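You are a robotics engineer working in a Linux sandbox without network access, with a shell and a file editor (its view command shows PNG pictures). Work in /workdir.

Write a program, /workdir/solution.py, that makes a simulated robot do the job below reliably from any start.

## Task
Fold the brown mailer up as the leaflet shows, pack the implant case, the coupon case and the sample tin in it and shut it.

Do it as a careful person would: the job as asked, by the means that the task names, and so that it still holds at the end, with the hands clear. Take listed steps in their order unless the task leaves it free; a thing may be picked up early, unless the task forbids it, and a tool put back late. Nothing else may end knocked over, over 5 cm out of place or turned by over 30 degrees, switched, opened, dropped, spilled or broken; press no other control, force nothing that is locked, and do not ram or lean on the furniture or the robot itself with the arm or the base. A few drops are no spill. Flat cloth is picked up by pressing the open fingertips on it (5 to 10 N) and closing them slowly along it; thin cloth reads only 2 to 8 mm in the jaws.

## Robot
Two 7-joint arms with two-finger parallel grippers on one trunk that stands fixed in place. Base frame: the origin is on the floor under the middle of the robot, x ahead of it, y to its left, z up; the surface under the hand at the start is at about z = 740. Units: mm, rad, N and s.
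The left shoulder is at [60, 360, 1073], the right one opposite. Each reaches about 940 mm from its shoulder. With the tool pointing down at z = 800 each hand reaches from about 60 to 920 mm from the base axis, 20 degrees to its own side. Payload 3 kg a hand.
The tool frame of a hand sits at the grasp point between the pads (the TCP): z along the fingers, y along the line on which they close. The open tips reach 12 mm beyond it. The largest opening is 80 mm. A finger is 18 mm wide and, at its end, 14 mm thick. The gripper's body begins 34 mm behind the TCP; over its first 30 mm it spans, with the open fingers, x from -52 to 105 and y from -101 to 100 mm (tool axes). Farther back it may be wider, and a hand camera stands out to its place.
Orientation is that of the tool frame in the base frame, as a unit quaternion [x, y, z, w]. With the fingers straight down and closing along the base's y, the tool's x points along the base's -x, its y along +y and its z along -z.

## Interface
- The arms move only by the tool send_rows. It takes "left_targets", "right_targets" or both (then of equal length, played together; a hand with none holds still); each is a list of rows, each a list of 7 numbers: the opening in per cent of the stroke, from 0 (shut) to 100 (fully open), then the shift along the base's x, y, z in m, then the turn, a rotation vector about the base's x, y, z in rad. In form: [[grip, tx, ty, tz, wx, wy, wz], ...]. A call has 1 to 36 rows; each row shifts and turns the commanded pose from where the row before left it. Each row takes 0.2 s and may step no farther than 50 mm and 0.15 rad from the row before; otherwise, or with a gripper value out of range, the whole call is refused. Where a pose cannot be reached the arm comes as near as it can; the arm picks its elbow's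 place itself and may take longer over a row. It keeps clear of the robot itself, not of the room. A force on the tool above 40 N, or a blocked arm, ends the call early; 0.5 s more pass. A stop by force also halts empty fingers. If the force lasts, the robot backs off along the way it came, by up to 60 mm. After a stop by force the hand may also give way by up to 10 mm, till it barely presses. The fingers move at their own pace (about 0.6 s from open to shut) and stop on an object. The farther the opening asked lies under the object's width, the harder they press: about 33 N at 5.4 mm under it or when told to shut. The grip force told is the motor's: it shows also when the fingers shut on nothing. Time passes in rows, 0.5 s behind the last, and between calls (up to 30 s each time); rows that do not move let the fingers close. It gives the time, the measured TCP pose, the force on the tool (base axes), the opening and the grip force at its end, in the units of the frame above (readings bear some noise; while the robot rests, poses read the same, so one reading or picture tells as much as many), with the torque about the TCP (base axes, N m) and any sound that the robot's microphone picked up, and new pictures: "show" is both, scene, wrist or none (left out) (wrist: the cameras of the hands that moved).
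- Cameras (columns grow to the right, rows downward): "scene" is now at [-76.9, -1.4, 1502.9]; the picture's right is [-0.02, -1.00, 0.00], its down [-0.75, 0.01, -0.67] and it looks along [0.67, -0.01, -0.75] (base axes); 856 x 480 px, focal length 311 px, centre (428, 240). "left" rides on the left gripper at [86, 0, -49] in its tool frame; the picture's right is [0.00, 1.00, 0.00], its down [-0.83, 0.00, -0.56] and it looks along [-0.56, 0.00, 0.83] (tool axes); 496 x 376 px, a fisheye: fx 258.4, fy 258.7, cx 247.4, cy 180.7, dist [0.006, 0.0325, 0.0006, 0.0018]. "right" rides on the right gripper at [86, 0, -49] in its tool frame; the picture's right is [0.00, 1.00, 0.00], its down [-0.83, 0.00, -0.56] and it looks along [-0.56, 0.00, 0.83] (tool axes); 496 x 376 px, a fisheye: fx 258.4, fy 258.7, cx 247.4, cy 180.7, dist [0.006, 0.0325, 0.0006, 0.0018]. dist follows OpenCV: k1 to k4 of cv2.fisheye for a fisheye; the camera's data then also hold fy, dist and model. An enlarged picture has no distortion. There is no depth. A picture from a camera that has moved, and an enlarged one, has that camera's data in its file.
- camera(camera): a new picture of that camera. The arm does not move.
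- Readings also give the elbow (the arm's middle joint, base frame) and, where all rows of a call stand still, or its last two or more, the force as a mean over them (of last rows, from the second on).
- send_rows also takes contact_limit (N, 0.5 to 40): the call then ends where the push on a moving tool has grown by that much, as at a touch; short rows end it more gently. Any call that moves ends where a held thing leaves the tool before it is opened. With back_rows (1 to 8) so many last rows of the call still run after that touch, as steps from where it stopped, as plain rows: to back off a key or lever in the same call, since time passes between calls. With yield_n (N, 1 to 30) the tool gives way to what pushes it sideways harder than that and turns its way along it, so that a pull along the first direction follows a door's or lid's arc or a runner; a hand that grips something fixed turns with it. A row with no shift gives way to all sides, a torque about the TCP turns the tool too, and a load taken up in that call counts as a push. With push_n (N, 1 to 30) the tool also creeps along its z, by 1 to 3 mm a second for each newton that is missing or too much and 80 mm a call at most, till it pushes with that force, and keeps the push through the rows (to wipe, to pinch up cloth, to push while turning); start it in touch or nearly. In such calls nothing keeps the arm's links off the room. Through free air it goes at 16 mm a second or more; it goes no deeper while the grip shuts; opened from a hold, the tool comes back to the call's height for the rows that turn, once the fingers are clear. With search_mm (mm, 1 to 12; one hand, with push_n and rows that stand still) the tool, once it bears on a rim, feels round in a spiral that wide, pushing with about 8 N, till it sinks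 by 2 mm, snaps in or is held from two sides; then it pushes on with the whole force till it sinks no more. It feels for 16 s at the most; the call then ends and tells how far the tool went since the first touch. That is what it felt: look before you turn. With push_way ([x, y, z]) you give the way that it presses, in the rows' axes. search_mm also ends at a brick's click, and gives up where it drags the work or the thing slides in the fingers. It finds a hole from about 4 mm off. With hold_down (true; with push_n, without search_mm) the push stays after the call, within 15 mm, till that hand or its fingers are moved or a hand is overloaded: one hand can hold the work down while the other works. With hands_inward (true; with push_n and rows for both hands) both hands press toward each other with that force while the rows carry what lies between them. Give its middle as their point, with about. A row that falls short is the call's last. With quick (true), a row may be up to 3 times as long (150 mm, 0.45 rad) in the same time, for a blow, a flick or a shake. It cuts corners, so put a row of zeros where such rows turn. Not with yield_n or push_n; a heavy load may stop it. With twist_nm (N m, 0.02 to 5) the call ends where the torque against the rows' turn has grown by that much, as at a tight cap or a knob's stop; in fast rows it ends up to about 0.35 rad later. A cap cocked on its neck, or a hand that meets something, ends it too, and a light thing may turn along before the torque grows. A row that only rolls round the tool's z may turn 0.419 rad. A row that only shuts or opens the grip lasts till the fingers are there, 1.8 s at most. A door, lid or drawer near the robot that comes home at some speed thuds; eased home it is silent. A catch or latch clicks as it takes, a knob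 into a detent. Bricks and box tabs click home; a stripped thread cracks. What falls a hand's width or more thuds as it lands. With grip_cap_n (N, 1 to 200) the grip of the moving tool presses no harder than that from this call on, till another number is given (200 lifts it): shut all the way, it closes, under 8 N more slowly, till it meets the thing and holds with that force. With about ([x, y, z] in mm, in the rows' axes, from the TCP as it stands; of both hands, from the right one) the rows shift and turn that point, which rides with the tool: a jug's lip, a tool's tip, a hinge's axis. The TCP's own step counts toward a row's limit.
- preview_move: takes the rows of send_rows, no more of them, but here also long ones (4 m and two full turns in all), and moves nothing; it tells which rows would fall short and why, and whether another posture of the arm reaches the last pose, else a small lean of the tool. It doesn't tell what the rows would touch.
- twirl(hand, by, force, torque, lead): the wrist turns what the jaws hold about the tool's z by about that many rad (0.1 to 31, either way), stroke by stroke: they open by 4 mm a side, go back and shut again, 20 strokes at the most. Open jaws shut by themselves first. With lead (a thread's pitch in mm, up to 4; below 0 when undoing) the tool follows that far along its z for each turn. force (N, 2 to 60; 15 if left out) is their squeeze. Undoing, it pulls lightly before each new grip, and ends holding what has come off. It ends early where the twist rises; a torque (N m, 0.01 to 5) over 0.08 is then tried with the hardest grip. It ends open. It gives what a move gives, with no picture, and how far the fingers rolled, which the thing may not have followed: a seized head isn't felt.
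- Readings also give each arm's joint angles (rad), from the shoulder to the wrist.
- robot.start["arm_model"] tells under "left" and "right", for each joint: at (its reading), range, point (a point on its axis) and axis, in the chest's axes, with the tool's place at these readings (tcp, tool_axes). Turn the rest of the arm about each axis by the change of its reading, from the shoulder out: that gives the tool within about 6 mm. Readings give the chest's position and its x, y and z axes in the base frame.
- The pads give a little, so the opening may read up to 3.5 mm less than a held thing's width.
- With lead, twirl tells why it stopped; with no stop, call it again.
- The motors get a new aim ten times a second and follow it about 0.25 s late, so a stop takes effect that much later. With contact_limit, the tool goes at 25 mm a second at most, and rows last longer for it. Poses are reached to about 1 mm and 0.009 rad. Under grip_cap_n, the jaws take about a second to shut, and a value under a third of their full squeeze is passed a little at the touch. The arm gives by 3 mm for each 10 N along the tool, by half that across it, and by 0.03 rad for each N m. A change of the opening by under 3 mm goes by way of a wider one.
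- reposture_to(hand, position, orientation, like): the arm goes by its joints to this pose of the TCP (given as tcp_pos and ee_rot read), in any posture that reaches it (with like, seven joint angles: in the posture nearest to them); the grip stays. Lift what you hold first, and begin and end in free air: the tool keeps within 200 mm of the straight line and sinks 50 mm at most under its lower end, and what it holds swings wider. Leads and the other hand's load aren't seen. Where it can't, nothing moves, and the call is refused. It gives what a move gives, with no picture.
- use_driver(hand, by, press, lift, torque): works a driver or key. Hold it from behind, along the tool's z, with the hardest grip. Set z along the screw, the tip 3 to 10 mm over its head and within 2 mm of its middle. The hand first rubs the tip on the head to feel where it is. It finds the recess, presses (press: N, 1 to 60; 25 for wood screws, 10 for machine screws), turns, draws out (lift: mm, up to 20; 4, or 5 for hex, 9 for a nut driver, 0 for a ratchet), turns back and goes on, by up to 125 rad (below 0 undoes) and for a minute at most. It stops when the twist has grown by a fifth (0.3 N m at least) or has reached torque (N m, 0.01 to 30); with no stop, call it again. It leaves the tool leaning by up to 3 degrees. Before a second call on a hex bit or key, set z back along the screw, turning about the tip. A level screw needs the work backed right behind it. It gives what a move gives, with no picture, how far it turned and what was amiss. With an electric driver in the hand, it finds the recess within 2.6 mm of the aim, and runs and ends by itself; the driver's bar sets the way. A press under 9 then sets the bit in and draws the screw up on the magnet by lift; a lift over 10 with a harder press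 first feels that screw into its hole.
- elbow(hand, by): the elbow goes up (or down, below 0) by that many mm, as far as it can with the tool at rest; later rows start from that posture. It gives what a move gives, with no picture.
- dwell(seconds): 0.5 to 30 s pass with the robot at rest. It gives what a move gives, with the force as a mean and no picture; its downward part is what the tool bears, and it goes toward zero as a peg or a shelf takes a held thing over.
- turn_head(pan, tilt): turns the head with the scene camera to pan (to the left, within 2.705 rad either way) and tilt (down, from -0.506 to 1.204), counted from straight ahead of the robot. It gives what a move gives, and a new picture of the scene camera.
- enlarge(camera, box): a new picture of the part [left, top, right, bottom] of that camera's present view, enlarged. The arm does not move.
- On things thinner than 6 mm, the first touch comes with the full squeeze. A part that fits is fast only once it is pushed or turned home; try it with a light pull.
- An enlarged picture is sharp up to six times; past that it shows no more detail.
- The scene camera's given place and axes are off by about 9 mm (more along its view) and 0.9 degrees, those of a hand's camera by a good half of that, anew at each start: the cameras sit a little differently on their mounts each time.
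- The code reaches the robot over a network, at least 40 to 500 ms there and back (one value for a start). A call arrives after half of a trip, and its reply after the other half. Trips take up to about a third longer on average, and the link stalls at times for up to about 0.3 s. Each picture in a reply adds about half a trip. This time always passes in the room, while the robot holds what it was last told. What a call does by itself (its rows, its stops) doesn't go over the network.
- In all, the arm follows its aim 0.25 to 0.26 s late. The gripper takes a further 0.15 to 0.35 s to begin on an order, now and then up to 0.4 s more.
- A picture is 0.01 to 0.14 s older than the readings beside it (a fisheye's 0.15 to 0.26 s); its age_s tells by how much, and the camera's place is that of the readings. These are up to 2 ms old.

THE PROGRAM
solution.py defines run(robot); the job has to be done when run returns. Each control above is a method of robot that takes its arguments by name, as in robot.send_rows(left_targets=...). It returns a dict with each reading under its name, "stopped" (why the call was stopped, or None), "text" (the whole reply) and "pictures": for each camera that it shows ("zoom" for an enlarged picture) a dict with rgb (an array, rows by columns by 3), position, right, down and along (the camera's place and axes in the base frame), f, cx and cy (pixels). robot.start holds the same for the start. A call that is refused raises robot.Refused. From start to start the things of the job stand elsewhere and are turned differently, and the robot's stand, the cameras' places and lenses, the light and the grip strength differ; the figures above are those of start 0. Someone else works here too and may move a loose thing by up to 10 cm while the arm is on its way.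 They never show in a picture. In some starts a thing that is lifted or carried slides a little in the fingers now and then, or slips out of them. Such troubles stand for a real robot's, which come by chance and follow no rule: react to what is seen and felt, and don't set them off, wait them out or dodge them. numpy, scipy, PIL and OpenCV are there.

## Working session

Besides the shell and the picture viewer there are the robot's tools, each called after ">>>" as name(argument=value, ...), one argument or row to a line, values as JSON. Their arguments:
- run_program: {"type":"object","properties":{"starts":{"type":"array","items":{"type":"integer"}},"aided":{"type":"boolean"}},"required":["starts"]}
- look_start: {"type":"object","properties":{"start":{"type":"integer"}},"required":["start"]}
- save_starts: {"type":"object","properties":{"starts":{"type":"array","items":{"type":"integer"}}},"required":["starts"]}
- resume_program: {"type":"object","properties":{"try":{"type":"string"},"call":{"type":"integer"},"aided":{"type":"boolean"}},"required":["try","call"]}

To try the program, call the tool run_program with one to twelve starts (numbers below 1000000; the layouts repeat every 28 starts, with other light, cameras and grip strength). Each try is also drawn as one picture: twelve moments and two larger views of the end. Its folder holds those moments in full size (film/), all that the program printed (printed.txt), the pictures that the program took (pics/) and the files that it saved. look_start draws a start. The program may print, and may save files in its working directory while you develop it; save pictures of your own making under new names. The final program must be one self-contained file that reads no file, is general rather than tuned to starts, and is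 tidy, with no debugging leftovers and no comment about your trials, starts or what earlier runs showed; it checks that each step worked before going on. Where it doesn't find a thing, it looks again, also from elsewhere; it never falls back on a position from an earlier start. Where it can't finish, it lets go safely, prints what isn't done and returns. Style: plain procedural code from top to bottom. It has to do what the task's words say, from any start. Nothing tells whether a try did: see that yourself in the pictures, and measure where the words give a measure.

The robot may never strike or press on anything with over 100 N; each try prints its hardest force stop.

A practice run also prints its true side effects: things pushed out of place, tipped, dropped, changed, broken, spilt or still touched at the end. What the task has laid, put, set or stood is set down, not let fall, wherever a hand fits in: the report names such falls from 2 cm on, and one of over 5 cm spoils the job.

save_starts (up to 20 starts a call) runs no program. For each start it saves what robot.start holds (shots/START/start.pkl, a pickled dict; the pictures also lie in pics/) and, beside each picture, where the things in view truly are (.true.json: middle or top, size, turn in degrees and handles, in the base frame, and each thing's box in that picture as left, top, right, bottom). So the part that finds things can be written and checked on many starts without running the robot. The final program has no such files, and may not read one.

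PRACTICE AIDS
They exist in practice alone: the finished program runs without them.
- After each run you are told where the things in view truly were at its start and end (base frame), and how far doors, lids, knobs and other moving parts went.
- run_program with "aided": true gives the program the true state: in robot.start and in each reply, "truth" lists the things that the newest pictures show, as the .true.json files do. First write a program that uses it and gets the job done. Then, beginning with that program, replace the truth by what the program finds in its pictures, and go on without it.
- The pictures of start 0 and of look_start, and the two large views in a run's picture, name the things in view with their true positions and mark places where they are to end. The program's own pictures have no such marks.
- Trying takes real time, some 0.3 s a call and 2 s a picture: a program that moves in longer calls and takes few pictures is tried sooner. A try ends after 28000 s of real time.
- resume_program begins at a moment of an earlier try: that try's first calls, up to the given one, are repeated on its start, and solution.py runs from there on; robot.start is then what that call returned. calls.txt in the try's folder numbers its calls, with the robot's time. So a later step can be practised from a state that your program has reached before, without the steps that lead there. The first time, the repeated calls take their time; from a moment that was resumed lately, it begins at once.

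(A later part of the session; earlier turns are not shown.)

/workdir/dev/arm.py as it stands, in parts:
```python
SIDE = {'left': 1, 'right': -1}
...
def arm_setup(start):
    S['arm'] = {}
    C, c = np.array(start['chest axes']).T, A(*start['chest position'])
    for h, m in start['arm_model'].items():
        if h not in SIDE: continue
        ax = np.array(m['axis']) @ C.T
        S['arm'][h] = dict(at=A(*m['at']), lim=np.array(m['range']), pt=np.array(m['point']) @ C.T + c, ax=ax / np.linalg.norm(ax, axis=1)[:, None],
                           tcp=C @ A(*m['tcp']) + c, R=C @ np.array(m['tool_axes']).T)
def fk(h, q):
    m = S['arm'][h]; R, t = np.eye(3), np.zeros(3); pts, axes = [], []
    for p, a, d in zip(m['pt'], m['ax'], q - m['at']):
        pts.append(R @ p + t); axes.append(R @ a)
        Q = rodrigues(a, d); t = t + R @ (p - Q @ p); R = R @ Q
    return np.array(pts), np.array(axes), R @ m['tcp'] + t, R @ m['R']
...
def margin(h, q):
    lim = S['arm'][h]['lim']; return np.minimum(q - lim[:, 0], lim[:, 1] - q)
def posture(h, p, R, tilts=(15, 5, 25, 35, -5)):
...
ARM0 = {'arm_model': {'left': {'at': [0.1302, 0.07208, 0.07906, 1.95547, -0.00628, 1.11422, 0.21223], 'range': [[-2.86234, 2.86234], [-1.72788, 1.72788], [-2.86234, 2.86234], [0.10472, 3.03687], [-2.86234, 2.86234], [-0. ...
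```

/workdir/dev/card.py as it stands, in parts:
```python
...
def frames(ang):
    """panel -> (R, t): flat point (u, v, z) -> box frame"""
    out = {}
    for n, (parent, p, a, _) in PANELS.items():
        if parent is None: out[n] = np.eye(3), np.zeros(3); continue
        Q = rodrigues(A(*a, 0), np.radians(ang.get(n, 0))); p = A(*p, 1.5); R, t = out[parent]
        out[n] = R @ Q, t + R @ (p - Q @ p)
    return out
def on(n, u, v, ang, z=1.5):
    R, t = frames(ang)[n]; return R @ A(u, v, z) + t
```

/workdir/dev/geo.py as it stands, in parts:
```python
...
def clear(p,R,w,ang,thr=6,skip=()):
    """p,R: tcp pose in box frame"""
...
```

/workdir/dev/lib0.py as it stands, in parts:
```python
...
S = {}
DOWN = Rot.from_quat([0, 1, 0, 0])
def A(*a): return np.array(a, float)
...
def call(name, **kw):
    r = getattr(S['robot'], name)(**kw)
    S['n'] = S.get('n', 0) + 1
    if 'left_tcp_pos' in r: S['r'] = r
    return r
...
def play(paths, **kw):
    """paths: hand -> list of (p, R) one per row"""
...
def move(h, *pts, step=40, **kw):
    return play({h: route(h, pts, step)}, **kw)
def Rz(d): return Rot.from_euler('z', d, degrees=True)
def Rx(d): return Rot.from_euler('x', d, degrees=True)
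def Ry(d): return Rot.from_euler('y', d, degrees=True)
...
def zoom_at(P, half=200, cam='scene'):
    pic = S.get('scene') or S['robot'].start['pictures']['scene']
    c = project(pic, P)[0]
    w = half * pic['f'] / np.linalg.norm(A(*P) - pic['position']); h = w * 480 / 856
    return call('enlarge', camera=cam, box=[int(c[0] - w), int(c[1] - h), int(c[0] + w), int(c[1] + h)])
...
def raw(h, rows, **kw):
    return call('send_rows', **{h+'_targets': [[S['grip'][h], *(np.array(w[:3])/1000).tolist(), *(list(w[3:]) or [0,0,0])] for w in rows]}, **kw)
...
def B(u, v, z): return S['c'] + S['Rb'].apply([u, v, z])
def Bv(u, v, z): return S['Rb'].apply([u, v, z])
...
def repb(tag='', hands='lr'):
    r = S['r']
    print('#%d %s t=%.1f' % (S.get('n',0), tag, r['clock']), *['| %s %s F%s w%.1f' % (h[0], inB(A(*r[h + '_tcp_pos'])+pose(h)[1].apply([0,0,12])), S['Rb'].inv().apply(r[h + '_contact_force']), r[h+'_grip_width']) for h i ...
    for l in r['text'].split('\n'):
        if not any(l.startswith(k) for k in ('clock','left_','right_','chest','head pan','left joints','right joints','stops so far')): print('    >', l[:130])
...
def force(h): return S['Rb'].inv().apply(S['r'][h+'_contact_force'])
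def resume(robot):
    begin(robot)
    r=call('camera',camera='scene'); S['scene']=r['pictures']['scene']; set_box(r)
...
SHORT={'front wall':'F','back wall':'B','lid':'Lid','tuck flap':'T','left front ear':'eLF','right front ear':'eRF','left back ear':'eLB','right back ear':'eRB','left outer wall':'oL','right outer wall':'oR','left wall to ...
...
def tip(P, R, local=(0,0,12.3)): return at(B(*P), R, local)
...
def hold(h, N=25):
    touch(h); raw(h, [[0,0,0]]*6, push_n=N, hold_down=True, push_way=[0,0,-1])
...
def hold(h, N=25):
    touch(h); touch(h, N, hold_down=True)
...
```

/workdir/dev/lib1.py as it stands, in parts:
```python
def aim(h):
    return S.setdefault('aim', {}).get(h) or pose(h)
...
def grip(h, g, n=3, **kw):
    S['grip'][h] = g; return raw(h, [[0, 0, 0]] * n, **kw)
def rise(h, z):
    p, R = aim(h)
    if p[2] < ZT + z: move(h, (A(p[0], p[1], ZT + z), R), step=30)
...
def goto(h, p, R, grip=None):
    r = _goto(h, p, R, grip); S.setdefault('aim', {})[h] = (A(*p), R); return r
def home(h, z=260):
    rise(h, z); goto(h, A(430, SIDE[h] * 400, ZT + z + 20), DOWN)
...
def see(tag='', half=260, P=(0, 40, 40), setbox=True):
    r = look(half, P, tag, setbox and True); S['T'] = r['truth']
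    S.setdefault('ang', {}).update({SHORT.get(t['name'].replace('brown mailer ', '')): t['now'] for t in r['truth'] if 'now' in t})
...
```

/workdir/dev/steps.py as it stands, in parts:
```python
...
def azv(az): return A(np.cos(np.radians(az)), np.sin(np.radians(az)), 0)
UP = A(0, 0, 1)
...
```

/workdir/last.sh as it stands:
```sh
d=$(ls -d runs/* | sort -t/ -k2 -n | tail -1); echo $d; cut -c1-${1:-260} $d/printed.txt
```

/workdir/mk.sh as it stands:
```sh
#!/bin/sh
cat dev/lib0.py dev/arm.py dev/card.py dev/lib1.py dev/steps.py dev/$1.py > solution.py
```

View /workdir/pics/m.png

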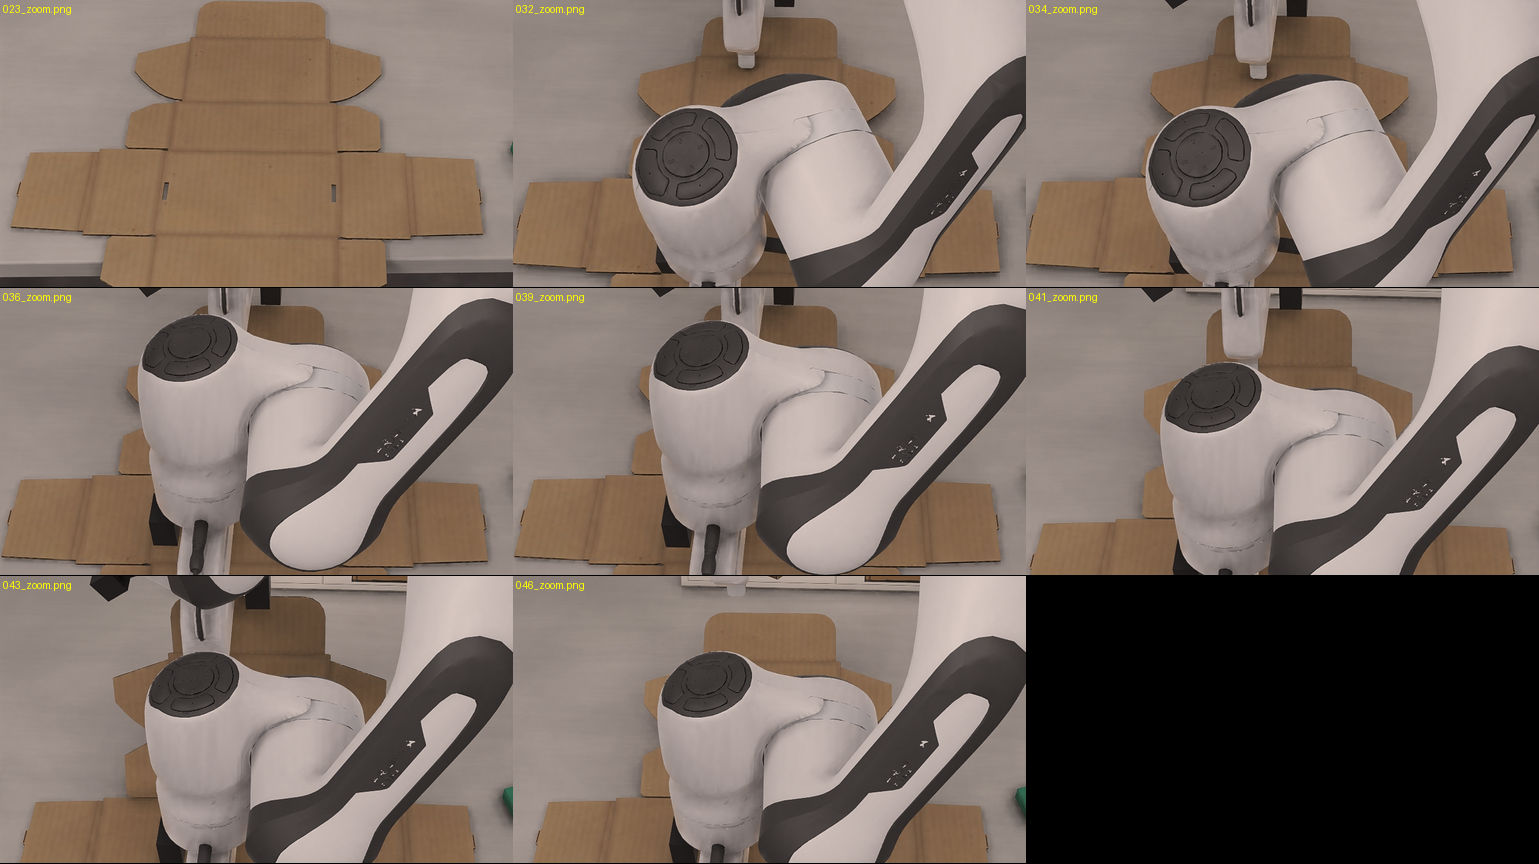

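View /workdir/start0/pics/000_scene.png

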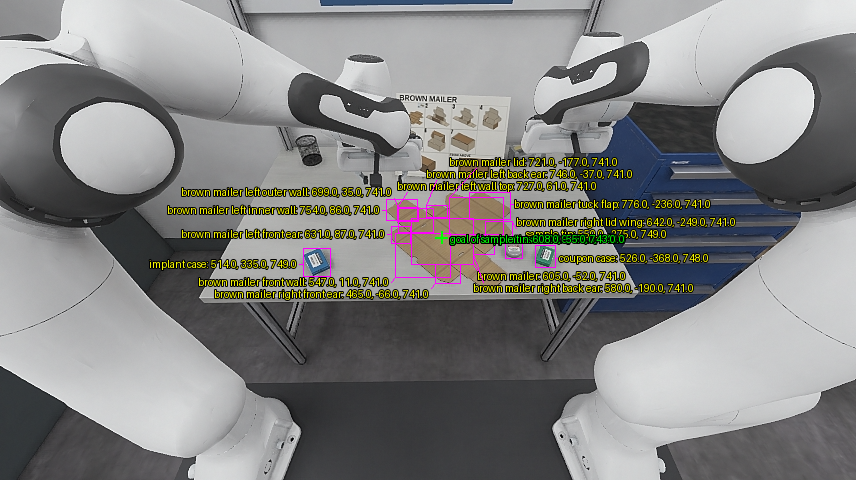

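```bash
cd /workdir
cat >> dev/steps.py <<'E'
def tool2(cam, lu=0, lv=0):
    """camera side at azimuth cam; the body leans toward +u by lu, then toward +v by lv"""
    return S['Rb'] * Rx(-lv) * Ry(lu) * Rz(cam - 180) * DOWN
def padat(P, R, az, d, w):
    """the pad of the finger on side az touches P at d from its tip"""
    s = np.sign(R.apply([0, 1, 0]) @ Bv(*azv(az)))
    return tip(A(*P), R, (0, s * w / 2, 12.3 - d)), R, w / 0.8
def side_holder(h, u=155, N=25, lean=18, g=75):
    s = -SIDE[h]; R = tool2(0 if s > 0 else 180, s * lean)
    goto(h, tip((s * u, 0, 120), R), R, g); move(h, (tip((s * u, 0, 11), R), R), step=25); hold(h, N); repb('holder')
def front_wall(h='left', u=60, top=155):
    R = tool2(180, -8, -22)
    def E(t, r=69): t = np.radians(t); return A(u, -51.5 - r * np.cos(t), 1.5 + r * np.sin(t))
    goto(h, *padat(E(0) + (0, -14, 110), R, -90, 22, 80)[:2], 100)
    move(h, padat(E(0) + (0, -14, 30), R, -90, 22, 80), step=25); move(h, padat(E(0) + (0, -12, 0), R, -90, 22, 80), padat(E(0) + (0, -2, 0), R, -90, 22, 80), step=8); repb('at edge')
    play({h: [padat(E(t, 71 - min(3, t / 12)), R, -90, 22, 80) for t in range(3, 43, 3)]}); repb('42'); see('', 220, (0, -20, 30), False)
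    play({h: [padat(E(t), R, -90, 20, 80) for t in range(48, 111, 6)]}); repb('108'); see('', 220, (0, -20, 30), False)
    def T(t, r=50):
        n = A(0, -np.sin(np.radians(t)), -np.cos(np.radians(t)))
        return padat(E(t, r) + 1.5 * n, R, -90, 0, 80)
    play({h: [T(t) for t in range(114, top + 1, 6)] + [T(top)]}); repb('top'); see('', 220, (0, -20, 30), False)
    play({h: [T(t) for t in range(top - 10, 70, -10)]}); raw(h, [[0, 0, 25]] * 4); see('free', 220, (0, -20, 30), False)
E
cat > dev/e26.py <<'E'
def run(robot):
    resume(robot); S['grip']={'left':100,'right':100}
    rise('right',150); home('left',200)
    side_holder('right'); see('',220,(0,0,30))
    front_wall()
E
./mk.sh e26
```

```text
(no output)
```

>>> resume_program(
  try="040_start13",
  call=37,
  aided=true,
)

```text
start 13: the program ran to its end; ended at 92 s after 22 calls; force stops 0; side effects: lab box right side is still touched; picture: runs/041_start13/film.png
truly, at the start (base frame, mm): brown mailer middle [507.0, 42.0, 741.0], turned -115.0 degrees; implant case middle [521.0, 401.0, 749.0], turned -108.0 degrees; brown mailer inside top [511.0, 40.0, 743.0], turned -115.0 degrees; coupon case middle [466.0, -266.0, 748.0], turned -75.0 degrees; sample tin middle [633.0, -331.0, 749.0], turned -96.0 degrees; brown mailer left wall top middle [577.0, 193.0, 741.0], turned to -0.0 degrees (shut 90.0, open 0.0); brown mailer left inner wall middle [592.0, 226.0, 741.0], turned to -0.0 degrees (shut 90.0, open 0.0); brown mailer left outer wall middle [561.0, 158.0, 741.0], turned to -0.0 degrees (shut 90.0, open 0.0); brown mailer left back ear middle [631.0, 109.0, 741.0], turned to 0.0 degrees (shut 90.0, open 0.0); brown mailer left front ear middle [478.0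, 180.0, 741.0], turned to -0.0 degrees (shut 90.0, open 0.0); brown mailer left lid wing middle [706.0, 68.0, 741.0], turned to 0.0 degrees (shut 90.0, open 0.0); brown mailer right lid wing middle [616.0, -127.0, 741.0], turned to 0.0 degrees (shut 90.0, open 0.0); brown mailer back wall middle [585.0, 6.0, 741.0], turned to -0.0 degrees (shut 90.0, open 0.0); brown mailer front wall middle [429.0, 78.0, 741.0], turned to 0.0 degrees (shut 90.0, open 0.0); brown mailer lid middle [662.0, -30.0, 741.0], turned to -0.0 degrees (shut 90.0, open 0.0); brown mailer right back ear middle [536.0, -96.0, 741.0], turned to 0.0 degrees (shut 90.0, open 0.0)
truly, at the end (base frame, mm): brown mailer middle [428.0, 48.0, 742.0], turned -92.0 degrees; implant case middle [521.0, 401.0, 749.0], turned -108.0 degrees; brown mailer inside top [432.0, 48.0, 743.0], turned -92.0 degrees; coupon case middle [466.0, -266.0, 748.0], turned -75.0 degrees; sample tin middle [633.0, -331.0, 749.0], turned -96.0 degrees; brown mailer right wall top middle [422.0, -117.0, 741.0], turned to 2.3 degrees (shut 90.0, open 0.0); brown mailer right outer wall middle [423.0, -79.0, 741.0], turned to -0.1 degrees (shut 90.0, open 0.0); brown mailer right inner wall middle [421.0, -154.0, 743.0], turned to 0.0 degrees (shut 90.0, open 0.0); brown mailer right front ear middle [363.0, -62.0, 773.0], turned to -0.9 degrees (shut 90.0, open 0.0); brown mailer right back ear middle [507.0, -67.0, 753.0], turned to 0.4 degrees (shut 90.0, open 0.0); brown mailer front wall middle [367.0, 51.0, 774.0], turned to 73.3 degrees (shut 90.0, open 0.0); brown mailer right lid wing middle [587.0, -65.0, 780.0], turned to 0.0 degrees (shut 90.0, open 0.0); brown mailer back wall middle [512.0, 45.0, 753.0], turned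 to 19.2 degrees (shut 90.0, open 0.0); brown mailer left front ear middle [371.0, 163.0, 773.0], turned to -0.9 degrees (shut 90.0, open 0.0); brown mailer lid middle [592.0, 43.0, 781.0], turned to -0.1 degrees (shut 90.0, open 0.0); brown mailer left outer wall middle [433.0, 176.0, 742.0], turned to 0.1 degrees (shut 90.0, open 0.0)
truly, parts that move: brown mailer left wall top turns from 90 (shut) to 0 (open) degrees: -0 at the start, -0 to -0 on the way, 0 at the end; brown mailer left inner wall turns from 90 (shut) to 0 (open) degrees: -0 at the start, -0 to -0 on the way, -0 at the end; brown mailer left outer wall turns from 90 (shut) to 0 (open) degrees: -0 at the start, -0 to 0.1 on the way, 0.1 at the end; brown mailer left back ear turns from 90 (shut) to 0 (open) degrees: 0 at the start, 0 to 0.2 on the way, 0.2 at the end; brown mailer left front ear turns from 90 (shut) to 0 (open) degrees: -0 at the start, -8.3 to 1 on the way, -0.9 at the end; brown mailer left lid wing turns from 90 (shut) to 0 (open) degrees: 0 at the start, 0 to 0.2 on the way, 0.2 at the end; brown mailer right lid wing turns from 90 (shut) to 0 (open) degrees: 0 at the start, 0 to 0 on the way, 0 at the end; brown mailer back wall turns from 90 (shut) to 0 (open) degrees: -0 at the start, -2 to 56.6 on the way, 19.2 at the end
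#9 holder t=72.7 | l [-351.2    0.3  208. ] F[ 0.5  0.9 -0.8] w79.9 | r [153.5   2.3   5.4] F[ 0.9 -4.8 23.5] w59.6
     #10 ang: tR=1 B=20 box [0. 0. 2.] yaw -91 tilt 0
#13 at edge t=79.2 | l [ 62.6 -78.1  -3.2] F[-0.3 -0.3 -0.1] w79.9 | r [153.5   2.6   5.3] F[ 1.4 -7.1 25.9] w59.6
#14 42 t=82.6 | l [ 62.9 -60.7  41.5] F[-1.6 -5.9  0.7] w79.8 | r [153.5   4.9   5.3] F[-1.1  0.1 24.9] w59.6
     #15 ang: tR=2 oR=1 F=36 B=20 eLF=1 box [0.9 5.  4. ] yaw -92 tilt 1
#16 108 t=85.6 | l [63.4 11.7 62.9] F[ 0.5 -3.6  0.1] w79.8 | r [153.5   4.9   5.3] F[-0.1 -0.8 23.8] w59.6
     #17 ang: tR=2 F=118 B=20 eLF=1 box [0.9 5.  2. ] yaw -92 tilt 0
#18 top t=87.9 | l [59.6 25.6 46. ] F[-3.1 -7.9 20.7] w79.8 | r [153.5   4.9   5.4] F[-0.7  1.6 23.4] w59.6
     #19 ang: tR=2 eRF=-9 F=142 B=20 eLF=-8 box [0.9 5.  1. ] yaw -92 tilt 0
    free #22 ang: tR=2 eRF=-1 F=73 B=19 eLF=-1 box [0.9 5.  2. ] yaw -92 tilt 0
```

```bash
cd /workdir; python mont.py 41 3 0.6 all; grep -n "154\|147" -r runs/*/printed.txt | grep ang | head
```

```text
(1539, 864) 7
runs/018_start1/printed.txt:27:    ang: {'right inner wall': 154.3, 'right wall top': 16.0} [([416.0, 44.0, 741.0], -88.0, 0)]
```

View /workdir/pics/m.png

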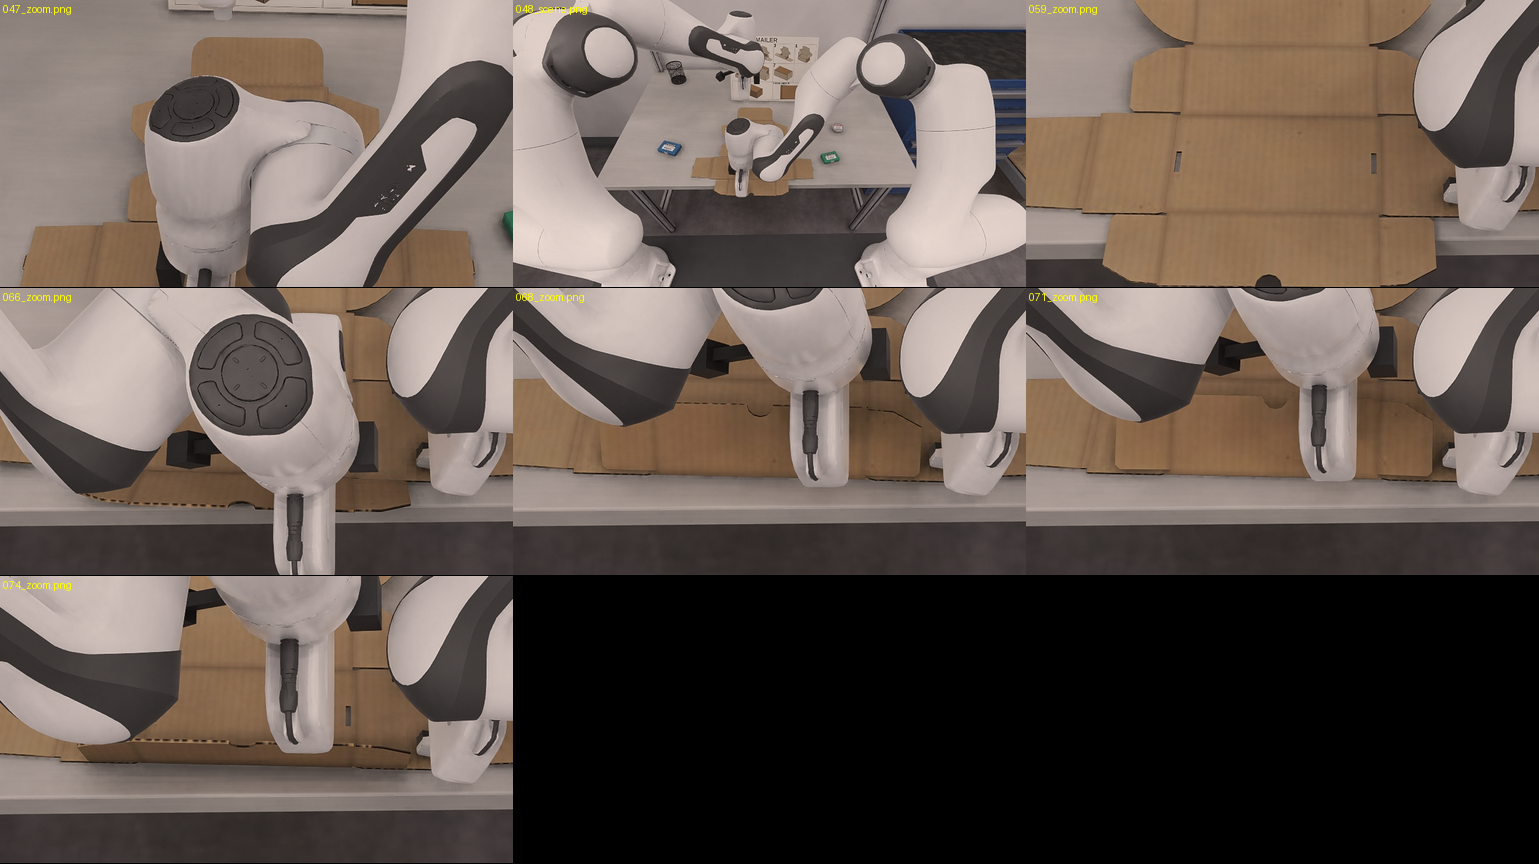

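```bash
cd /workdir; cat >> dev/steps.py <<'E'
def tuck_pose(b, l, d, u, r=38, lu=-5):
    """hand that pinches the tuck r from its crease; d is the tuck's direction"""
    R = tool2(180, lu, 90 - d); t = np.radians(d)
    return B(*(on('Lid', u, 220, {'B': b, 'Lid': l}) + r * A(0, np.cos(t), np.sin(t)))), R
def raise_back(h='left', u=30, b0=19):
    def E(t, r=230.5): t = np.radians(t); return A(u, 51.5 + r * np.cos(t), 1.5 + r * np.sin(t))
    def P(t, r, d=24): return padat(E(t, r), tool2(180, -5, 12 * min(1, (90 - t) / 40)), 90, d, 80)
    p, R, g = P(b0, 244)
    goto(h, p + (0, 0, 70), R, 100); move(h, (p, R), step=20)
    play({h: [P(b0, 238), P(b0, 233)] + [P(t, 231 - min(3, (t - b0) / 5)) for t in np.arange(b0 + 3, 91, 4)] + [P(90, 228)]}); repb('90'); see('', 260, (0, 50, 120), False)
    R = tool2(180, -5, 0)
    play({h: [padat(E(90), R, 90, 36, w) for w in (80, 60, 40, 20, 3)] + [tuck_pose(90, 0, 90, u) + (0,)] * 3}); repb('pinched'); see('', 260, (0, 50, 120), False)
def chain_to(h, u, a, b, n):
    play({h: [tuck_pose(*(A(*a) + (A(*b) - A(*a)) * k / n), u) for k in range(1, n + 1)]}); repb(str(b)); see('', 260, (0, 80, 100), False)
E
cat > dev/e27.py <<'E'
def run(robot):
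    resume(robot); S['grip']={'left':100,'right':75}
    rise('left',200); raise_back()
    W=[(90,0,90),(55,0,45),(42,0,40),(35,-8,30),(42,-20,30),(55,-40,35),(90,-80,60),(138,-115,85),(120,-110,85),(75,-60,60)]
    for a,b in zip(W,W[1:]): chain_to('left',30,a,b,int(np.abs(A(*a)-b).max()/4)+2)
    grip('left',60); p,R=aim('left'); move('left',(p-R.apply([0,0,60]),R),step=15); see('free',260,(0,80,80),False)
E
./mk.sh e27
```

```text
(no output)
```

>>> resume_program(
  try="041_start13",
  call=59,
  aided=true,
)

```text
start 13: the program crashed; ended at 110 s after 15 calls; force stops 0; side effects: lab box flap is still touched; lab box right side is still touched; picture: runs/042_start13/film.png
truly, at the start (base frame, mm): brown mailer middle [507.0, 42.0, 741.0], turned -115.0 degrees; implant case middle [521.0, 401.0, 749.0], turned -108.0 degrees; brown mailer inside top [511.0, 40.0, 743.0], turned -115.0 degrees; coupon case middle [466.0, -266.0, 748.0], turned -75.0 degrees; sample tin middle [633.0, -331.0, 749.0], turned -96.0 degrees; brown mailer left wall top middle [577.0, 193.0, 741.0], turned to -0.0 degrees (shut 90.0, open 0.0); brown mailer left inner wall middle [592.0, 226.0, 741.0], turned to -0.0 degrees (shut 90.0, open 0.0); brown mailer left outer wall middle [561.0, 158.0, 741.0], turned to -0.0 degrees (shut 90.0, open 0.0); brown mailer left back ear middle [631.0, 109.0, 741.0], turned to 0.0 degrees (shut 90.0, open 0.0); brown mailer left front ear middle [478.0, 180.0, 741.0], turned to -0.0 degrees (shut 90.0, open 0.0); brown mailer left lid wing middle [706.0, 68.0, 741.0], turned to 0.0 degrees (shut 90.0, open 0.0); brown mailer right lid wing middle [616.0, -127.0, 741.0], turned to 0.0 degrees (shut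 90.0, open 0.0); brown mailer back wall middle [585.0, 6.0, 741.0], turned to -0.0 degrees (shut 90.0, open 0.0); brown mailer front wall middle [429.0, 78.0, 741.0], turned to 0.0 degrees (shut 90.0, open 0.0); brown mailer lid middle [662.0, -30.0, 741.0], turned to -0.0 degrees (shut 90.0, open 0.0); brown mailer right back ear middle [536.0, -96.0, 741.0], turned to 0.0 degrees (shut 90.0, open 0.0)
truly, at the end (base frame, mm): brown mailer middle [426.0, 49.0, 742.0], turned -91.0 degrees; implant case middle [521.0, 401.0, 749.0], turned -108.0 degrees; brown mailer inside top [430.0, 49.0, 743.0], turned -91.0 degrees; coupon case middle [466.0, -266.0, 748.0], turned -75.0 degrees; sample tin middle [633.0, -331.0, 749.0], turned -96.0 degrees; brown mailer right wall top middle [423.0, -117.0, 741.0], turned to 2.6 degrees (shut 90.0, open 0.0); brown mailer right outer wall middle [424.0, -79.0, 742.0], turned to -1.0 degrees (shut 90.0, open 0.0); brown mailer tuck flap middle [614.0, 45.0, 888.0], turned to -4.6 degrees (shut 90.0, open 0.0); brown mailer right inner wall middle [422.0, -154.0, 743.0], turned to 0.0 degrees (shut 90.0, open 0.0); brown mailer right front ear middle [362.0, -63.0, 774.0], turned to -0.9 degrees (shut 90.0, open 0.0); brown mailer right back ear middle [497.0, -65.0, 767.0], turned to 0.8 degrees (shut 90.0, open 0.0); brown mailer lid middle [557.0, 46.0, 830.0], turned to -1.1 degrees (shut 90.0, open 0.0); brown mailer right lid wing middle [555.0, -61.0, 830.0], turned to 0.0 degrees (shut 90.0, open 0.0); brown mailer left lid wing middle [559.0, 154.0, 830.0], turned to 0.2 degrees (shut 90.0, open 0.0); brown mailer front wall middle [365.0, 50.0, 775.0], turned to 72.6 degrees (shut 90.0, open 0.0); brown mailer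 back wall middle [501.0, 47.0, 768.0], turned to 48.5 degrees (shut 90.0, open 0.0)
truly, parts that move: brown mailer left wall top turns from 90 (shut) to 0 (open) degrees: -0 at the start, -0 to -0 on the way, 0 at the end; brown mailer left inner wall turns from 90 (shut) to 0 (open) degrees: -0 at the start, -0 to -0 on the way, -0 at the end; brown mailer left outer wall turns from 90 (shut) to 0 (open) degrees: -0 at the start, -0 to 0.2 on the way, 0.1 at the end; brown mailer left back ear turns from 90 (shut) to 0 (open) degrees: 0 at the start, 0 to 0.2 on the way, 0.2 at the end; brown mailer left front ear turns from 90 (shut) to 0 (open) degrees: -0 at the start, -7.1 to 1 on the way, -0.9 at the end; brown mailer left lid wing turns from 90 (shut) to 0 (open) degrees: 0 at the start, 0 to 0.2 on the way, 0.2 at the end; brown mailer right lid wing turns from 90 (shut) to 0 (open) degrees: 0 at the start, 0 to 0 on the way, 0 at the end; brown mailer back wall turns from 90 (shut) to 0 (open) degrees: -0 at the start, -0 to 86.3 on the way, 48.5 at the end
1.7   5.5] F[-1.2  0.3 24.9] w59.9
     #10 ang: tR=3 oR=-2 T=-8 eRF=-1 eRB=1 Lid=-1 F=73 B=55 box [ 0. -1.  2.] yaw -92 tilt 0
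#11 TROUBLE t=109.2 | l [ 30.3 181.4 145.8] F[0.8 3.2 1. ] w2.4 | r [152.6   1.7   5.5] F[-0.9  1.4 25.6] w59.9
    > left hand out of reach, approached as far as the arm can: row 3 (row 3: the arm is stretched; short by 4.0 mm and 0.017 rad)
#11 (42, 0, 40) t=109.2 | l [ 30.3 181.4 145.8] F[0.8 3.2 1. ] w2.4 | r [152.6   1.7   5.5] F[-0.9  1.4 25.6] w59.9
    > left hand out of reach, approached as far as the arm can: row 3 (row 3: the arm is stretched; short by 4.0 mm and 0.017 rad)
     #12 ang: tR=3 oR=-1 T=-5 eRF=-1 eRB=1 Lid=-1 F=73 B=49 box [-0.9 -2.   2. ] yaw -91 tilt 0
#13 TROUBLE t=110.2 | l [ 30.2 181.7 145.1] F[1.5 3.2 3. ] w2.4 | r [152.6   1.6   5.5] F[-1.5  0.3 23.2] w59.9
    > left hand out of reach, approached as far as the arm can: row 1 (row 1: the arm is stretched; short by 31.0 mm and 0.087 rad)
#13 (35, -8, 30) t=110.2 | l [ 30.2 181.7 145.1] F[1.5 3.2 3. ] w2.4 | r [152.6   1.6   5.5] F[-1.5  0.3 23.2] w59.9
    > left hand out of reach, approached as far as the arm can: row 1 (row 1: the arm is stretched; short by 31.0 mm and 0.087 rad)
     #14 ang: tR=3 oR=-1 T=-5 eRF=-1 eRB=1 Lid=-1 F=73 B=48 box [-0.9 -2.   2. ] yaw -91 tilt 0
Traceback (most recent call last):
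  File "solution.py", line 450, in run
    for a,b in zip(W,W[1:]): chain_to('left',30,a,b,int(np.abs(A(*a)-b).max()/4)+2)
                             ~~~~~~~~^^^^^^^^^^^^^^^^^^^^^^^^^^^^^^^^^^^^^^^^^^^^^^
  File "solution.py", line 445, in chain_to
    play({h: [tuck_pose(*(A(*a) + (A(*b) - A(*a)) * k / n), u) for k in range(1, n + 1)]}); repb(str(b)); see('', 260, (0, 80, 100), False)
    ~~~~^^^^^^^^^^^^^^^^^^^^^^^^^^^^^^^^^^^^^^^^^^^^^^^^^^^^^^^^^^^^^^^^^^^^^^^^^^^^^^^^^^
  File "solution.py", line 247, in play
    r = call('send_rows', **{h + '_targets': rr[i:i + 36] for h, rr in rows.items()}, **kw)
  File "solution.py", line 13, in call
    r = getattr(S['robot'], name)(**kw)
Refused: row 1 steps farther than a row can; nothing moved
```

```bash
cd /workdir
cat > dev/e28.py <<'E'
def run(robot):
    resume(robot); S['grip']={'left':100,'right':75}; h='left'; u=60
    R = tool2(180, -8, -15)
    def E(t, r=69): t = np.radians(t); return A(u, -51.5 - r * np.cos(t), 1.5 + r * np.sin(t))
    def T(t, r=55, az=-90):
        n = A(0, -np.sin(np.radians(t)), -np.cos(np.radians(t)))*(1 if az<0 else -1)
        return padat(E(t, r) + 1.5 * n, R, az, 0, 80)
    def meas(tag):
        raw(h,[[0,0,0]]*20); f=force(h)-f0; r=zoom_at(B(0,0,30),200); a={SHORT.get(t['name'].replace('brown mailer ', '')): t['now'] for t in r['truth'] if 'now' in t}
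        F=a.get('F',0); t=np.radians(F); print(tag, 'F=%.1f'%F, 'e',a.get('eLF'),a.get('eRF'), np.round(f,2), 'normal %.2f'%(f@A(0,-np.sin(t),-np.cos(t))))
    p=T(55); move(h,(p[0]+(0,0,50),R),p,step=15)
    raw(h,[[0,0,0]]*20); f0=force(h); print(f0)
    for t in (80,90,100,115,128,134,138,142,146,150,135,115,95,80): move(h,T(t),step=4); meas(t)
    move(h,T(60),step=4); meas('free')
    R=tool2(180,-8,0)
    move(h,T(90,55,90),step=8)
    for t in (70,60,50,35,50,65,90): move(h,T(t,55,90),step=4); meas(t)
E
./mk.sh e28
```

```text
(no output)
```

>>> resume_program(
  try="041_start13",
  call=59,
  aided=true,
)

```text
start 13: the program ran to its end; ended at 235 s after 70 calls; force stops 0; side effects: lab box right side is still touched; lab box right roll is still touched; picture: runs/043_start13/film.png
truly, at the start (base frame, mm): brown mailer middle [507.0, 42.0, 741.0], turned -115.0 degrees; implant case middle [521.0, 401.0, 749.0], turned -108.0 degrees; brown mailer inside top [511.0, 40.0, 743.0], turned -115.0 degrees; coupon case middle [466.0, -266.0, 748.0], turned -75.0 degrees; sample tin middle [633.0, -331.0, 749.0], turned -96.0 degrees; brown mailer left wall top middle [577.0, 193.0, 741.0], turned to -0.0 degrees (shut 90.0, open 0.0); brown mailer left inner wall middle [592.0, 226.0, 741.0], turned to -0.0 degrees (shut 90.0, open 0.0); brown mailer left outer wall middle [561.0, 158.0, 741.0], turned to -0.0 degrees (shut 90.0, open 0.0); brown mailer left back ear middle [631.0, 109.0, 741.0], turned to 0.0 degrees (shut 90.0, open 0.0); brown mailer left front ear middle [478.0, 180.0, 741.0], turned to -0.0 degrees (shut 90.0, open 0.0); brown mailer left lid wing middle [706.0, 68.0, 741.0], turned to 0.0 degrees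 (shut 90.0, open 0.0); brown mailer right lid wing middle [616.0, -127.0, 741.0], turned to 0.0 degrees (shut 90.0, open 0.0); brown mailer back wall middle [585.0, 6.0, 741.0], turned to -0.0 degrees (shut 90.0, open 0.0); brown mailer front wall middle [429.0, 78.0, 741.0], turned to 0.0 degrees (shut 90.0, open 0.0); brown mailer lid middle [662.0, -30.0, 741.0], turned to -0.0 degrees (shut 90.0, open 0.0); brown mailer right back ear middle [536.0, -96.0, 741.0], turned to 0.0 degrees (shut 90.0, open 0.0)
truly, at the end (base frame, mm): brown mailer middle [430.0, 48.0, 742.0], turned -92.0 degrees; implant case middle [521.0, 401.0, 749.0], turned -108.0 degrees; brown mailer inside top [434.0, 48.0, 743.0], turned -92.0 degrees; sample tin middle [633.0, -331.0, 749.0], turned -96.0 degrees; brown mailer right wall top middle [423.0, -117.0, 741.0], turned to 2.2 degrees (shut 90.0, open 0.0); brown mailer right outer wall middle [425.0, -80.0, 741.0], turned to -0.1 degrees (shut 90.0, open 0.0); brown mailer right inner wall middle [422.0, -154.0, 743.0], turned to -0.0 degrees (shut 90.0, open 0.0); brown mailer right front ear middle [353.0, -61.0, 768.0], turned to -6.7 degrees (shut 90.0, open 0.0); brown mailer front wall middle [359.0, 51.0, 770.0], turned to 56.8 degrees (shut 90.0, open 0.0); brown mailer right back ear middle [508.0, -68.0, 753.0], turned to 0.7 degrees (shut 90.0, open 0.0); brown mailer right lid wing middle [589.0, -66.0, 780.0], turned to 0.0 degrees (shut 90.0, open 0.0); brown mailer left front ear middle [362.0, 164.0, 768.0], turned to -6.7 degrees (shut 90.0, open 0.0); brown mailer back wall middle [514.0, 45.0, 753.0], turned to 19.1 degrees (shut 90.0, open 0.0); brown mailer left outer wall middle [435.0, 176.0, 742.0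], turned to 0.0 degrees (shut 90.0, open 0.0); brown mailer lid middle [593.0, 42.0, 780.0], turned to -0.2 degrees (shut 90.0, open 0.0); brown mailer left back ear middle [517.0, 158.0, 752.0], turned to 0.2 degrees (shut 90.0, open 0.0)
truly, parts that move: brown mailer left wall top turns from 90 (shut) to 0 (open) degrees: -0 at the start, -0 to -0 on the way, 0 at the end; brown mailer left inner wall turns from 90 (shut) to 0 (open) degrees: -0 at the start, -0 to -0 on the way, -0 at the end; brown mailer left outer wall turns from 90 (shut) to 0 (open) degrees: -0 at the start, -0 to 0.2 on the way, 0 at the end; brown mailer left back ear turns from 90 (shut) to 0 (open) degrees: 0 at the start, 0 to 0.2 on the way, 0.2 at the end; brown mailer left front ear turns from 90 (shut) to 0 (open) degrees: -0 at the start, -24.5 to -0 on the way, -6.7 at the end; brown mailer left lid wing turns from 90 (shut) to 0 (open) degrees: 0 at the start, 0 to 0 on the way, 0 at the end; brown mailer right lid wing turns from 90 (shut) to 0 (open) degrees: 0 at the start, 0 to 0 on the way, 0 at the end; brown mailer back wall turns from 90 (shut) to 0 (open) degrees: -0 at the start, -0 to 19.2 on the way, 19.1 at the end
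[ 0.1 -0.5 -0.1]
80 F=80.3 e -0.9 -0.9 [-0.7 -0.7 -0.1] normal 0.73
90 F=90.5 e -0.9 -0.9 [-0.2  0.1  0.2] normal -0.09
100 F=100.1 e -0.9 -0.9 [-0.5 -0.5  0. ] normal 0.51
115 F=116.0 e -0.9 -0.9 [-0.1 -0.6  1.8] normal 1.33
128 F=128.6 e -0.9 -0.9 [-0.4  0.1  1.7] normal 0.99
134 F=134.6 e -0.9 -0.9 [-0.3 -0.5  2.3] normal 1.98
138 F=137.2 e -3.3 -3.3 [ 2.4 -2.5  2.6] normal 3.62
142 F=140.1 e -7.5 -7.5 [ 0.3 -3.6  3.7] normal 5.14
146 F=143.7 e -15.7 -15.7 [ 0.6 -3.6  6.8] normal 7.60
150 F=147.1 e -24.5 -24.5 [-1.2 -4.5  7.5] normal 8.77
135 F=134.7 e -9.9 -9.9 [ 0.5 -1.4  1.2] normal 1.83
115 F=114.8 e -9.9 -9.9 [-0.6  0.2  1.4] normal 0.42
95 F=95.3 e -9.9 -9.9 [-0.9  0.4  0. ] normal -0.37
80 F=87.3 e -9.9 -9.9 [-0.9  0.3  0.4] normal -0.29
free F=87.3 e -9.9 -9.9 [-0.9  1.2  0.1] normal -1.17
70 F=69.3 e -9.9 -9.9 [-0.4  0.1  0.7] normal -0.33
60 F=60.1 e -9.9 -9.9 [0.3 0.2 0.1] normal -0.23
50 F=49.9 e -7.4 -6.5 [-0.4  1.7  0.2] normal -1.42
35 F=34.6 e -5.5 -3.3 [-0.6  0.9  0.7] normal -1.08
50 F=49.9 e -6.6 -6.7 [ 0.1  1.4 -0.3] normal -0.88
65 F=56.8 e -6.7 -6.7 [-0.4  0.1  0. ] normal -0.07
90 F=56.8 e -6.7 -6.7 [-0.5  1.7 -0.8] normal -0.97
```

```bash
cd /workdir; ./last.sh
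```

```text
runs/043_start13
[ 0.1 -0.5 -0.1]
80 F=80.3 e -0.9 -0.9 [-0.7 -0.7 -0.1] normal 0.73
90 F=90.5 e -0.9 -0.9 [-0.2  0.1  0.2] normal -0.09
100 F=100.1 e -0.9 -0.9 [-0.5 -0.5  0. ] normal 0.51
115 F=116.0 e -0.9 -0.9 [-0.1 -0.6  1.8] normal 1.33
128 F=128.6 e -0.9 -0.9 [-0.4  0.1  1.7] normal 0.99
134 F=134.6 e -0.9 -0.9 [-0.3 -0.5  2.3] normal 1.98
138 F=137.2 e -3.3 -3.3 [ 2.4 -2.5  2.6] normal 3.62
142 F=140.1 e -7.5 -7.5 [ 0.3 -3.6  3.7] normal 5.14
146 F=143.7 e -15.7 -15.7 [ 0.6 -3.6  6.8] normal 7.60
150 F=147.1 e -24.5 -24.5 [-1.2 -4.5  7.5] normal 8.77
135 F=134.7 e -9.9 -9.9 [ 0.5 -1.4  1.2] normal 1.83
115 F=114.8 e -9.9 -9.9 [-0.6  0.2  1.4] normal 0.42
95 F=95.3 e -9.9 -9.9 [-0.9  0.4  0. ] normal -0.37
80 F=87.3 e -9.9 -9.9 [-0.9  0.3  0.4] normal -0.29
free F=87.3 e -9.9 -9.9 [-0.9  1.2  0.1] normal -1.17
70 F=69.3 e -9.9 -9.9 [-0.4  0.1  0.7] normal -0.33
60 F=60.1 e -9.9 -9.9 [0.3 0.2 0.1] normal -0.23
50 F=49.9 e -7.4 -6.5 [-0.4  1.7  0.2] normal -1.42
35 F=34.6 e -5.5 -3.3 [-0.6  0.9  0.7] normal -1.08
50 F=49.9 e -6.6 -6.7 [ 0.1  1.4 -0.3] normal -0.88
65 F=56.8 e -6.7 -6.7 [-0.4  0.1  0. ] normal -0.07
90 F=56.8 e -6.7 -6.7 [-0.5  1.7 -0.8] normal -0.97
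```

```bash
cd /workdir
cat >> dev/steps.py <<'E'
def grasp_on(panel, u, v, az, ang, flip=False, back=0):
    """hand lying in the panel's plane, its wrist toward azimuth az of the flat blank"""
    Q, t = frames(ang)[panel]; z = -azv(az); y = UP * (-1 if flip else 1)
    R = S['Rb'] * Rot.from_matrix(Q @ np.c_[np.cross(y, z), y, z])
    return B(*(Q @ (A(u, v, 1.5) - back * z) + t)), R
E
cat > /tmp/t.py <<'E'
exec(open('/workdir/dev/geo.py').read()); exec(open('/workdir/dev/steps.py').read())
ZT=0
arm_setup(ARM0)
for (u,v,az) in ((-76,212,140),(-80,210,140),(-85,207,140),(-90,204,140),(-90,204,150),(-95,200,145),(-100,198,140)):
  for flip in (0,1):
    p,R=grasp_on('Lid',u,v,az,{'B':48},flip); print(u,v,az,flip,'cam dir',R.apply([1,0,0]),clear(p,R,3,{'B':48,'F':87},14,skip=[(a,b) for a in ('tip','finger') for b in ('Lid','T','wL')]))
S['c']=A(0,0,0)
for b,l in ((48,0),(70,-30),(100,-70),(130,-100),(147,-111),(147,-118)):
    for flip in (0,1):
        S['c']=A(0,0,0); S['Rb']=Rz(0)
        p,R=grasp_on('Lid',-85,207,140,{'B':b,'Lid':l},flip); c=clear(p,R,3,{'B':b,'Lid':l,'F':87},10,skip=[(a,b) for a in ('tip','finger') for b in ('Lid','T','wL')])
        out=[]
        for cx,cy in ((310,50),(475,50)):
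            S['c']=A(cx,cy,740); S['Rb']=Rz(-90)
            p,R=grasp_on('Lid',-85,207,140,{'B':b,'Lid':l},flip); q=posture('left',p,R)
            out.append(None if q is None else (np.round(q,1),round(margin('left',q).min(),2), int(fk('left',q)[0][4][2]-740)))
        print(b,l,flip,c,out)
E
python /tmp/t.py
```

```text
-76 212 140 0 cam dir [0.6 0.5 0.6] body-T 9, cam-T 9, body-wL 13, bb-wL 5
-76 212 140 1 cam dir [-0.6 -0.5 -0.6] body-T 9, bb-T 3, body-wL 13, cam-wL 8
-80 210 140 0 cam dir [0.6 0.5 0.6] body-T 13, cam-T 8, body-wL 13, bb-wL 5
-80 210 140 1 cam dir [-0.6 -0.5 -0.6] body-T 13, bb-T 5, body-wL 13, cam-wL 12
-85 207 140 0 cam dir [0.6 0.5 0.6] cam-T 6, body-wL 11, bb-wL 6
-85 207 140 1 cam dir [-0.6 -0.5 -0.6] bb-T 8, body-wL 11
-90 204 140 0 cam dir [0.6 0.5 0.6] cam-T 4, body-wL 10, bb-wL 8
-90 204 140 1 cam dir [-0.6 -0.5 -0.6] bb-T 12, body-wL 10
-90 204 150 0 cam dir [0.5 0.6 0.6] body-wL 4, bb-wL 1
-90 204 150 1 cam dir [-0.5 -0.6 -0.6] body-wL 4
-95 200 145 0 cam dir [0.6 0.5 0.6] cam-T 9, body-wL 5, bb-wL 6
-95 200 145 1 cam dir [-0.6 -0.5 -0.6] body-wL 5
-100 198 140 0 cam dir [0.6 0.5 0.6] cam-T 4, body-wL 8, bb-wL 12
-100 198 140 1 cam dir [-0.6 -0.5 -0.6] body-wL 8
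48 0 0 cam-T 6, bb-wL 6 [(array([-0.4,  0.5,  0.6,  2.3,  0.9,  1.1,  1.4]), np.float64(0.63), 280), (array([-0.2,  0.8,  0.4,  1.7,  0.7,  1.3,  1.6]), np.float64(0.43), 270)]
48 0 1 bb-T 8 [(array([-0.4,  0.5,  0.6,  2.3,  0.9,  1.1, -1.7]), np.float64(0.75), 280), (array([-0.2,  0.8,  0.4,  1.7,  0.7,  1.3, -1.5]), np.float64(0.93), 270)]
70 -30 0 cam-T 6, bb-wL 6 [(array([-0.4,  0.5,  0.6,  2.3,  0.8,  1.2,  1.5]), np.float64(0.53), 275), (array([-0.2,  0.8,  0.4,  1.6,  0.7,  1.4,  1.7]), np.float64(0.33), 266)]
70 -30 1 bb-T 8 [(array([-0.4,  0.5,  0.6,  2.3,  0.8,  1.2, -1.6]), np.float64(0.76), 275), (array([-0.2,  0.8,  0.4,  1.6,  0.7,  1.4, -1.4]), np.float64(0.91), 266)]
100 -70 0 cam-T 6, bb-wL 6 [(array([-0.4,  0.5,  0.5,  2.3,  0.8,  1.3,  1.6]), np.float64(0.44), 253), (array([-0. ,  0.8,  0.1,  1.6,  0.9,  1.6,  1.8]), np.float64(0.31), 247)]
100 -70 1 bb-T 8 [(array([-0.4,  0.5,  0.5,  2.3,  0.8,  1.3, -1.5]), np.float64(0.75), 253), (array([-0.2,  0.8,  0.4,  1.7,  0.8,  1.5, -1.3]), np.float64(0.89), 243)]
130 -100 0 cam-T 6, bb-wL 6 [(array([-0.4,  0.5,  0.5,  2.4,  0.9,  1.2,  1.6]), np.float64(0.51), 240), (array([0. , 0.8, 0.1, 1.8, 0.9, 1.5, 1.7]), np.float64(0.37), 235)]
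130 -100 1 bb-T 8 [(array([-0.4,  0.5,  0.5,  2.4,  0.9,  1.2, -1.6]), np.float64(0.66), 240), (array([-0.2,  0.8,  0.4,  1.8,  0.8,  1.4, -1.4]), np.float64(0.93), 231)]
147 -111 0 cam-T 6, bb-wL 6, table 13 [(array([-0.4,  0.5,  0.6,  2.5,  0.9,  1.1,  1.5]), np.float64(0.57), 243), (array([-0.2,  0.7,  0.4,  1.9,  0.8,  1.3,  1.7]), np.float64(0.41), 235)]
147 -111 1 bb-T 8, table 13 [(array([-0.4,  0.5,  0.6,  2.5,  0.9,  1.1, -1.7]), np.float64(0.57), 243), (array([-0.2,  0.7,  0.4,  1.9,  0.8,  1.3, -1.5]), np.float64(0.99), 235)]
147 -118 0 cam-T 6, bb-wL 6, table -3 [(array([-0.3,  0.6,  0.5,  2.4,  0.9,  1.2,  1.5]), np.float64(0.54), 223), (array([-0.2,  0.8,  0.4,  1.8,  0.8,  1.4,  1.8]), np.float64(0.32), 215)]
147 -118 1 bb-T 8, table -3 [(array([-0.3,  0.6,  0.5,  2.4,  0.9,  1.2, -1.6]), np.float64(0.65), 223), (array([-0.2,  0.8,  0.4,  1.8,  0.8,  1.4, -1.4]), np.float64(0.91), 215)]
```

```bash
cd /workdir; cat >> dev/steps.py <<'E'
def dwell(s): return call('dwell', seconds=s)
def raise_back(h='left', u=30, b0=19):
    def E(t, r=230.5): t = np.radians(t); return A(u, 51.5 + r * np.cos(t), 1.5 + r * np.sin(t))
    def P(t, r, d=24): return padat(E(t, r), tool2(180, -5, 12 * min(1, (90 - t) / 40)), 90, d, 80)
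    p, R, g = P(b0, 244)
    goto(h, p + (0, 0, 70), R, 100); move(h, (p, R), step=20)
    play({h: [P(b0, 238), P(b0, 233)] + [P(t, 231 - min(3, (t - b0) / 5)) for t in np.arange(b0 + 3, 91, 4)] + [P(90, 228)]}); dwell(3); repb('90'); see('', 260, (0, 50, 120), False)
    play({h: [P(t, 229) for t in range(84, 40, -7)] + [P(42, 260, 0), P(42, 290, 0)]}); see('free', 260, (0, 50, 120), False)
def lid_back(h='left', b0=48):
    def G(b, l, back=0): return grasp_on('Lid', -85, 205, 140, {'B': b, 'Lid': l}, True, back)
    goto(h, *G(b0, 0, 110), 100); move(h, G(b0, 0), step=20); see('astride', 260, (0, 80, 80), False); grip(h, 0, 5); repb('pinched')
    W = [(b0, 0), (b0 + 7, -25), (75, -50), (110, -80), (135, -100), (146, -108), (87, -61)]
    for a, b in zip(W, W[1:]):
        n = int(np.abs(A(*a) - b).max() / 3.5) + 2
        play({h: [G(*(A(*a) + (A(*b) - A(*a)) * k / n)) for k in range(1, n + 1)]}); repb(str(b)); see('', 260, (0, 80, 80), False)
        if b[0] == 146: dwell(4)
    grip(h, 60, 4); move(h, G(87, -61, 110), step=20); see('free', 260, (0, 80, 80), False)
E
cat > dev/e29.py <<'E'
def run(robot):
    resume(robot); S['grip']={'left':100,'right':75}
    rise('left',200); raise_back(); lid_back('left',S['ang']['B'])
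E
./mk.sh e29
```

```text
(no output)
```

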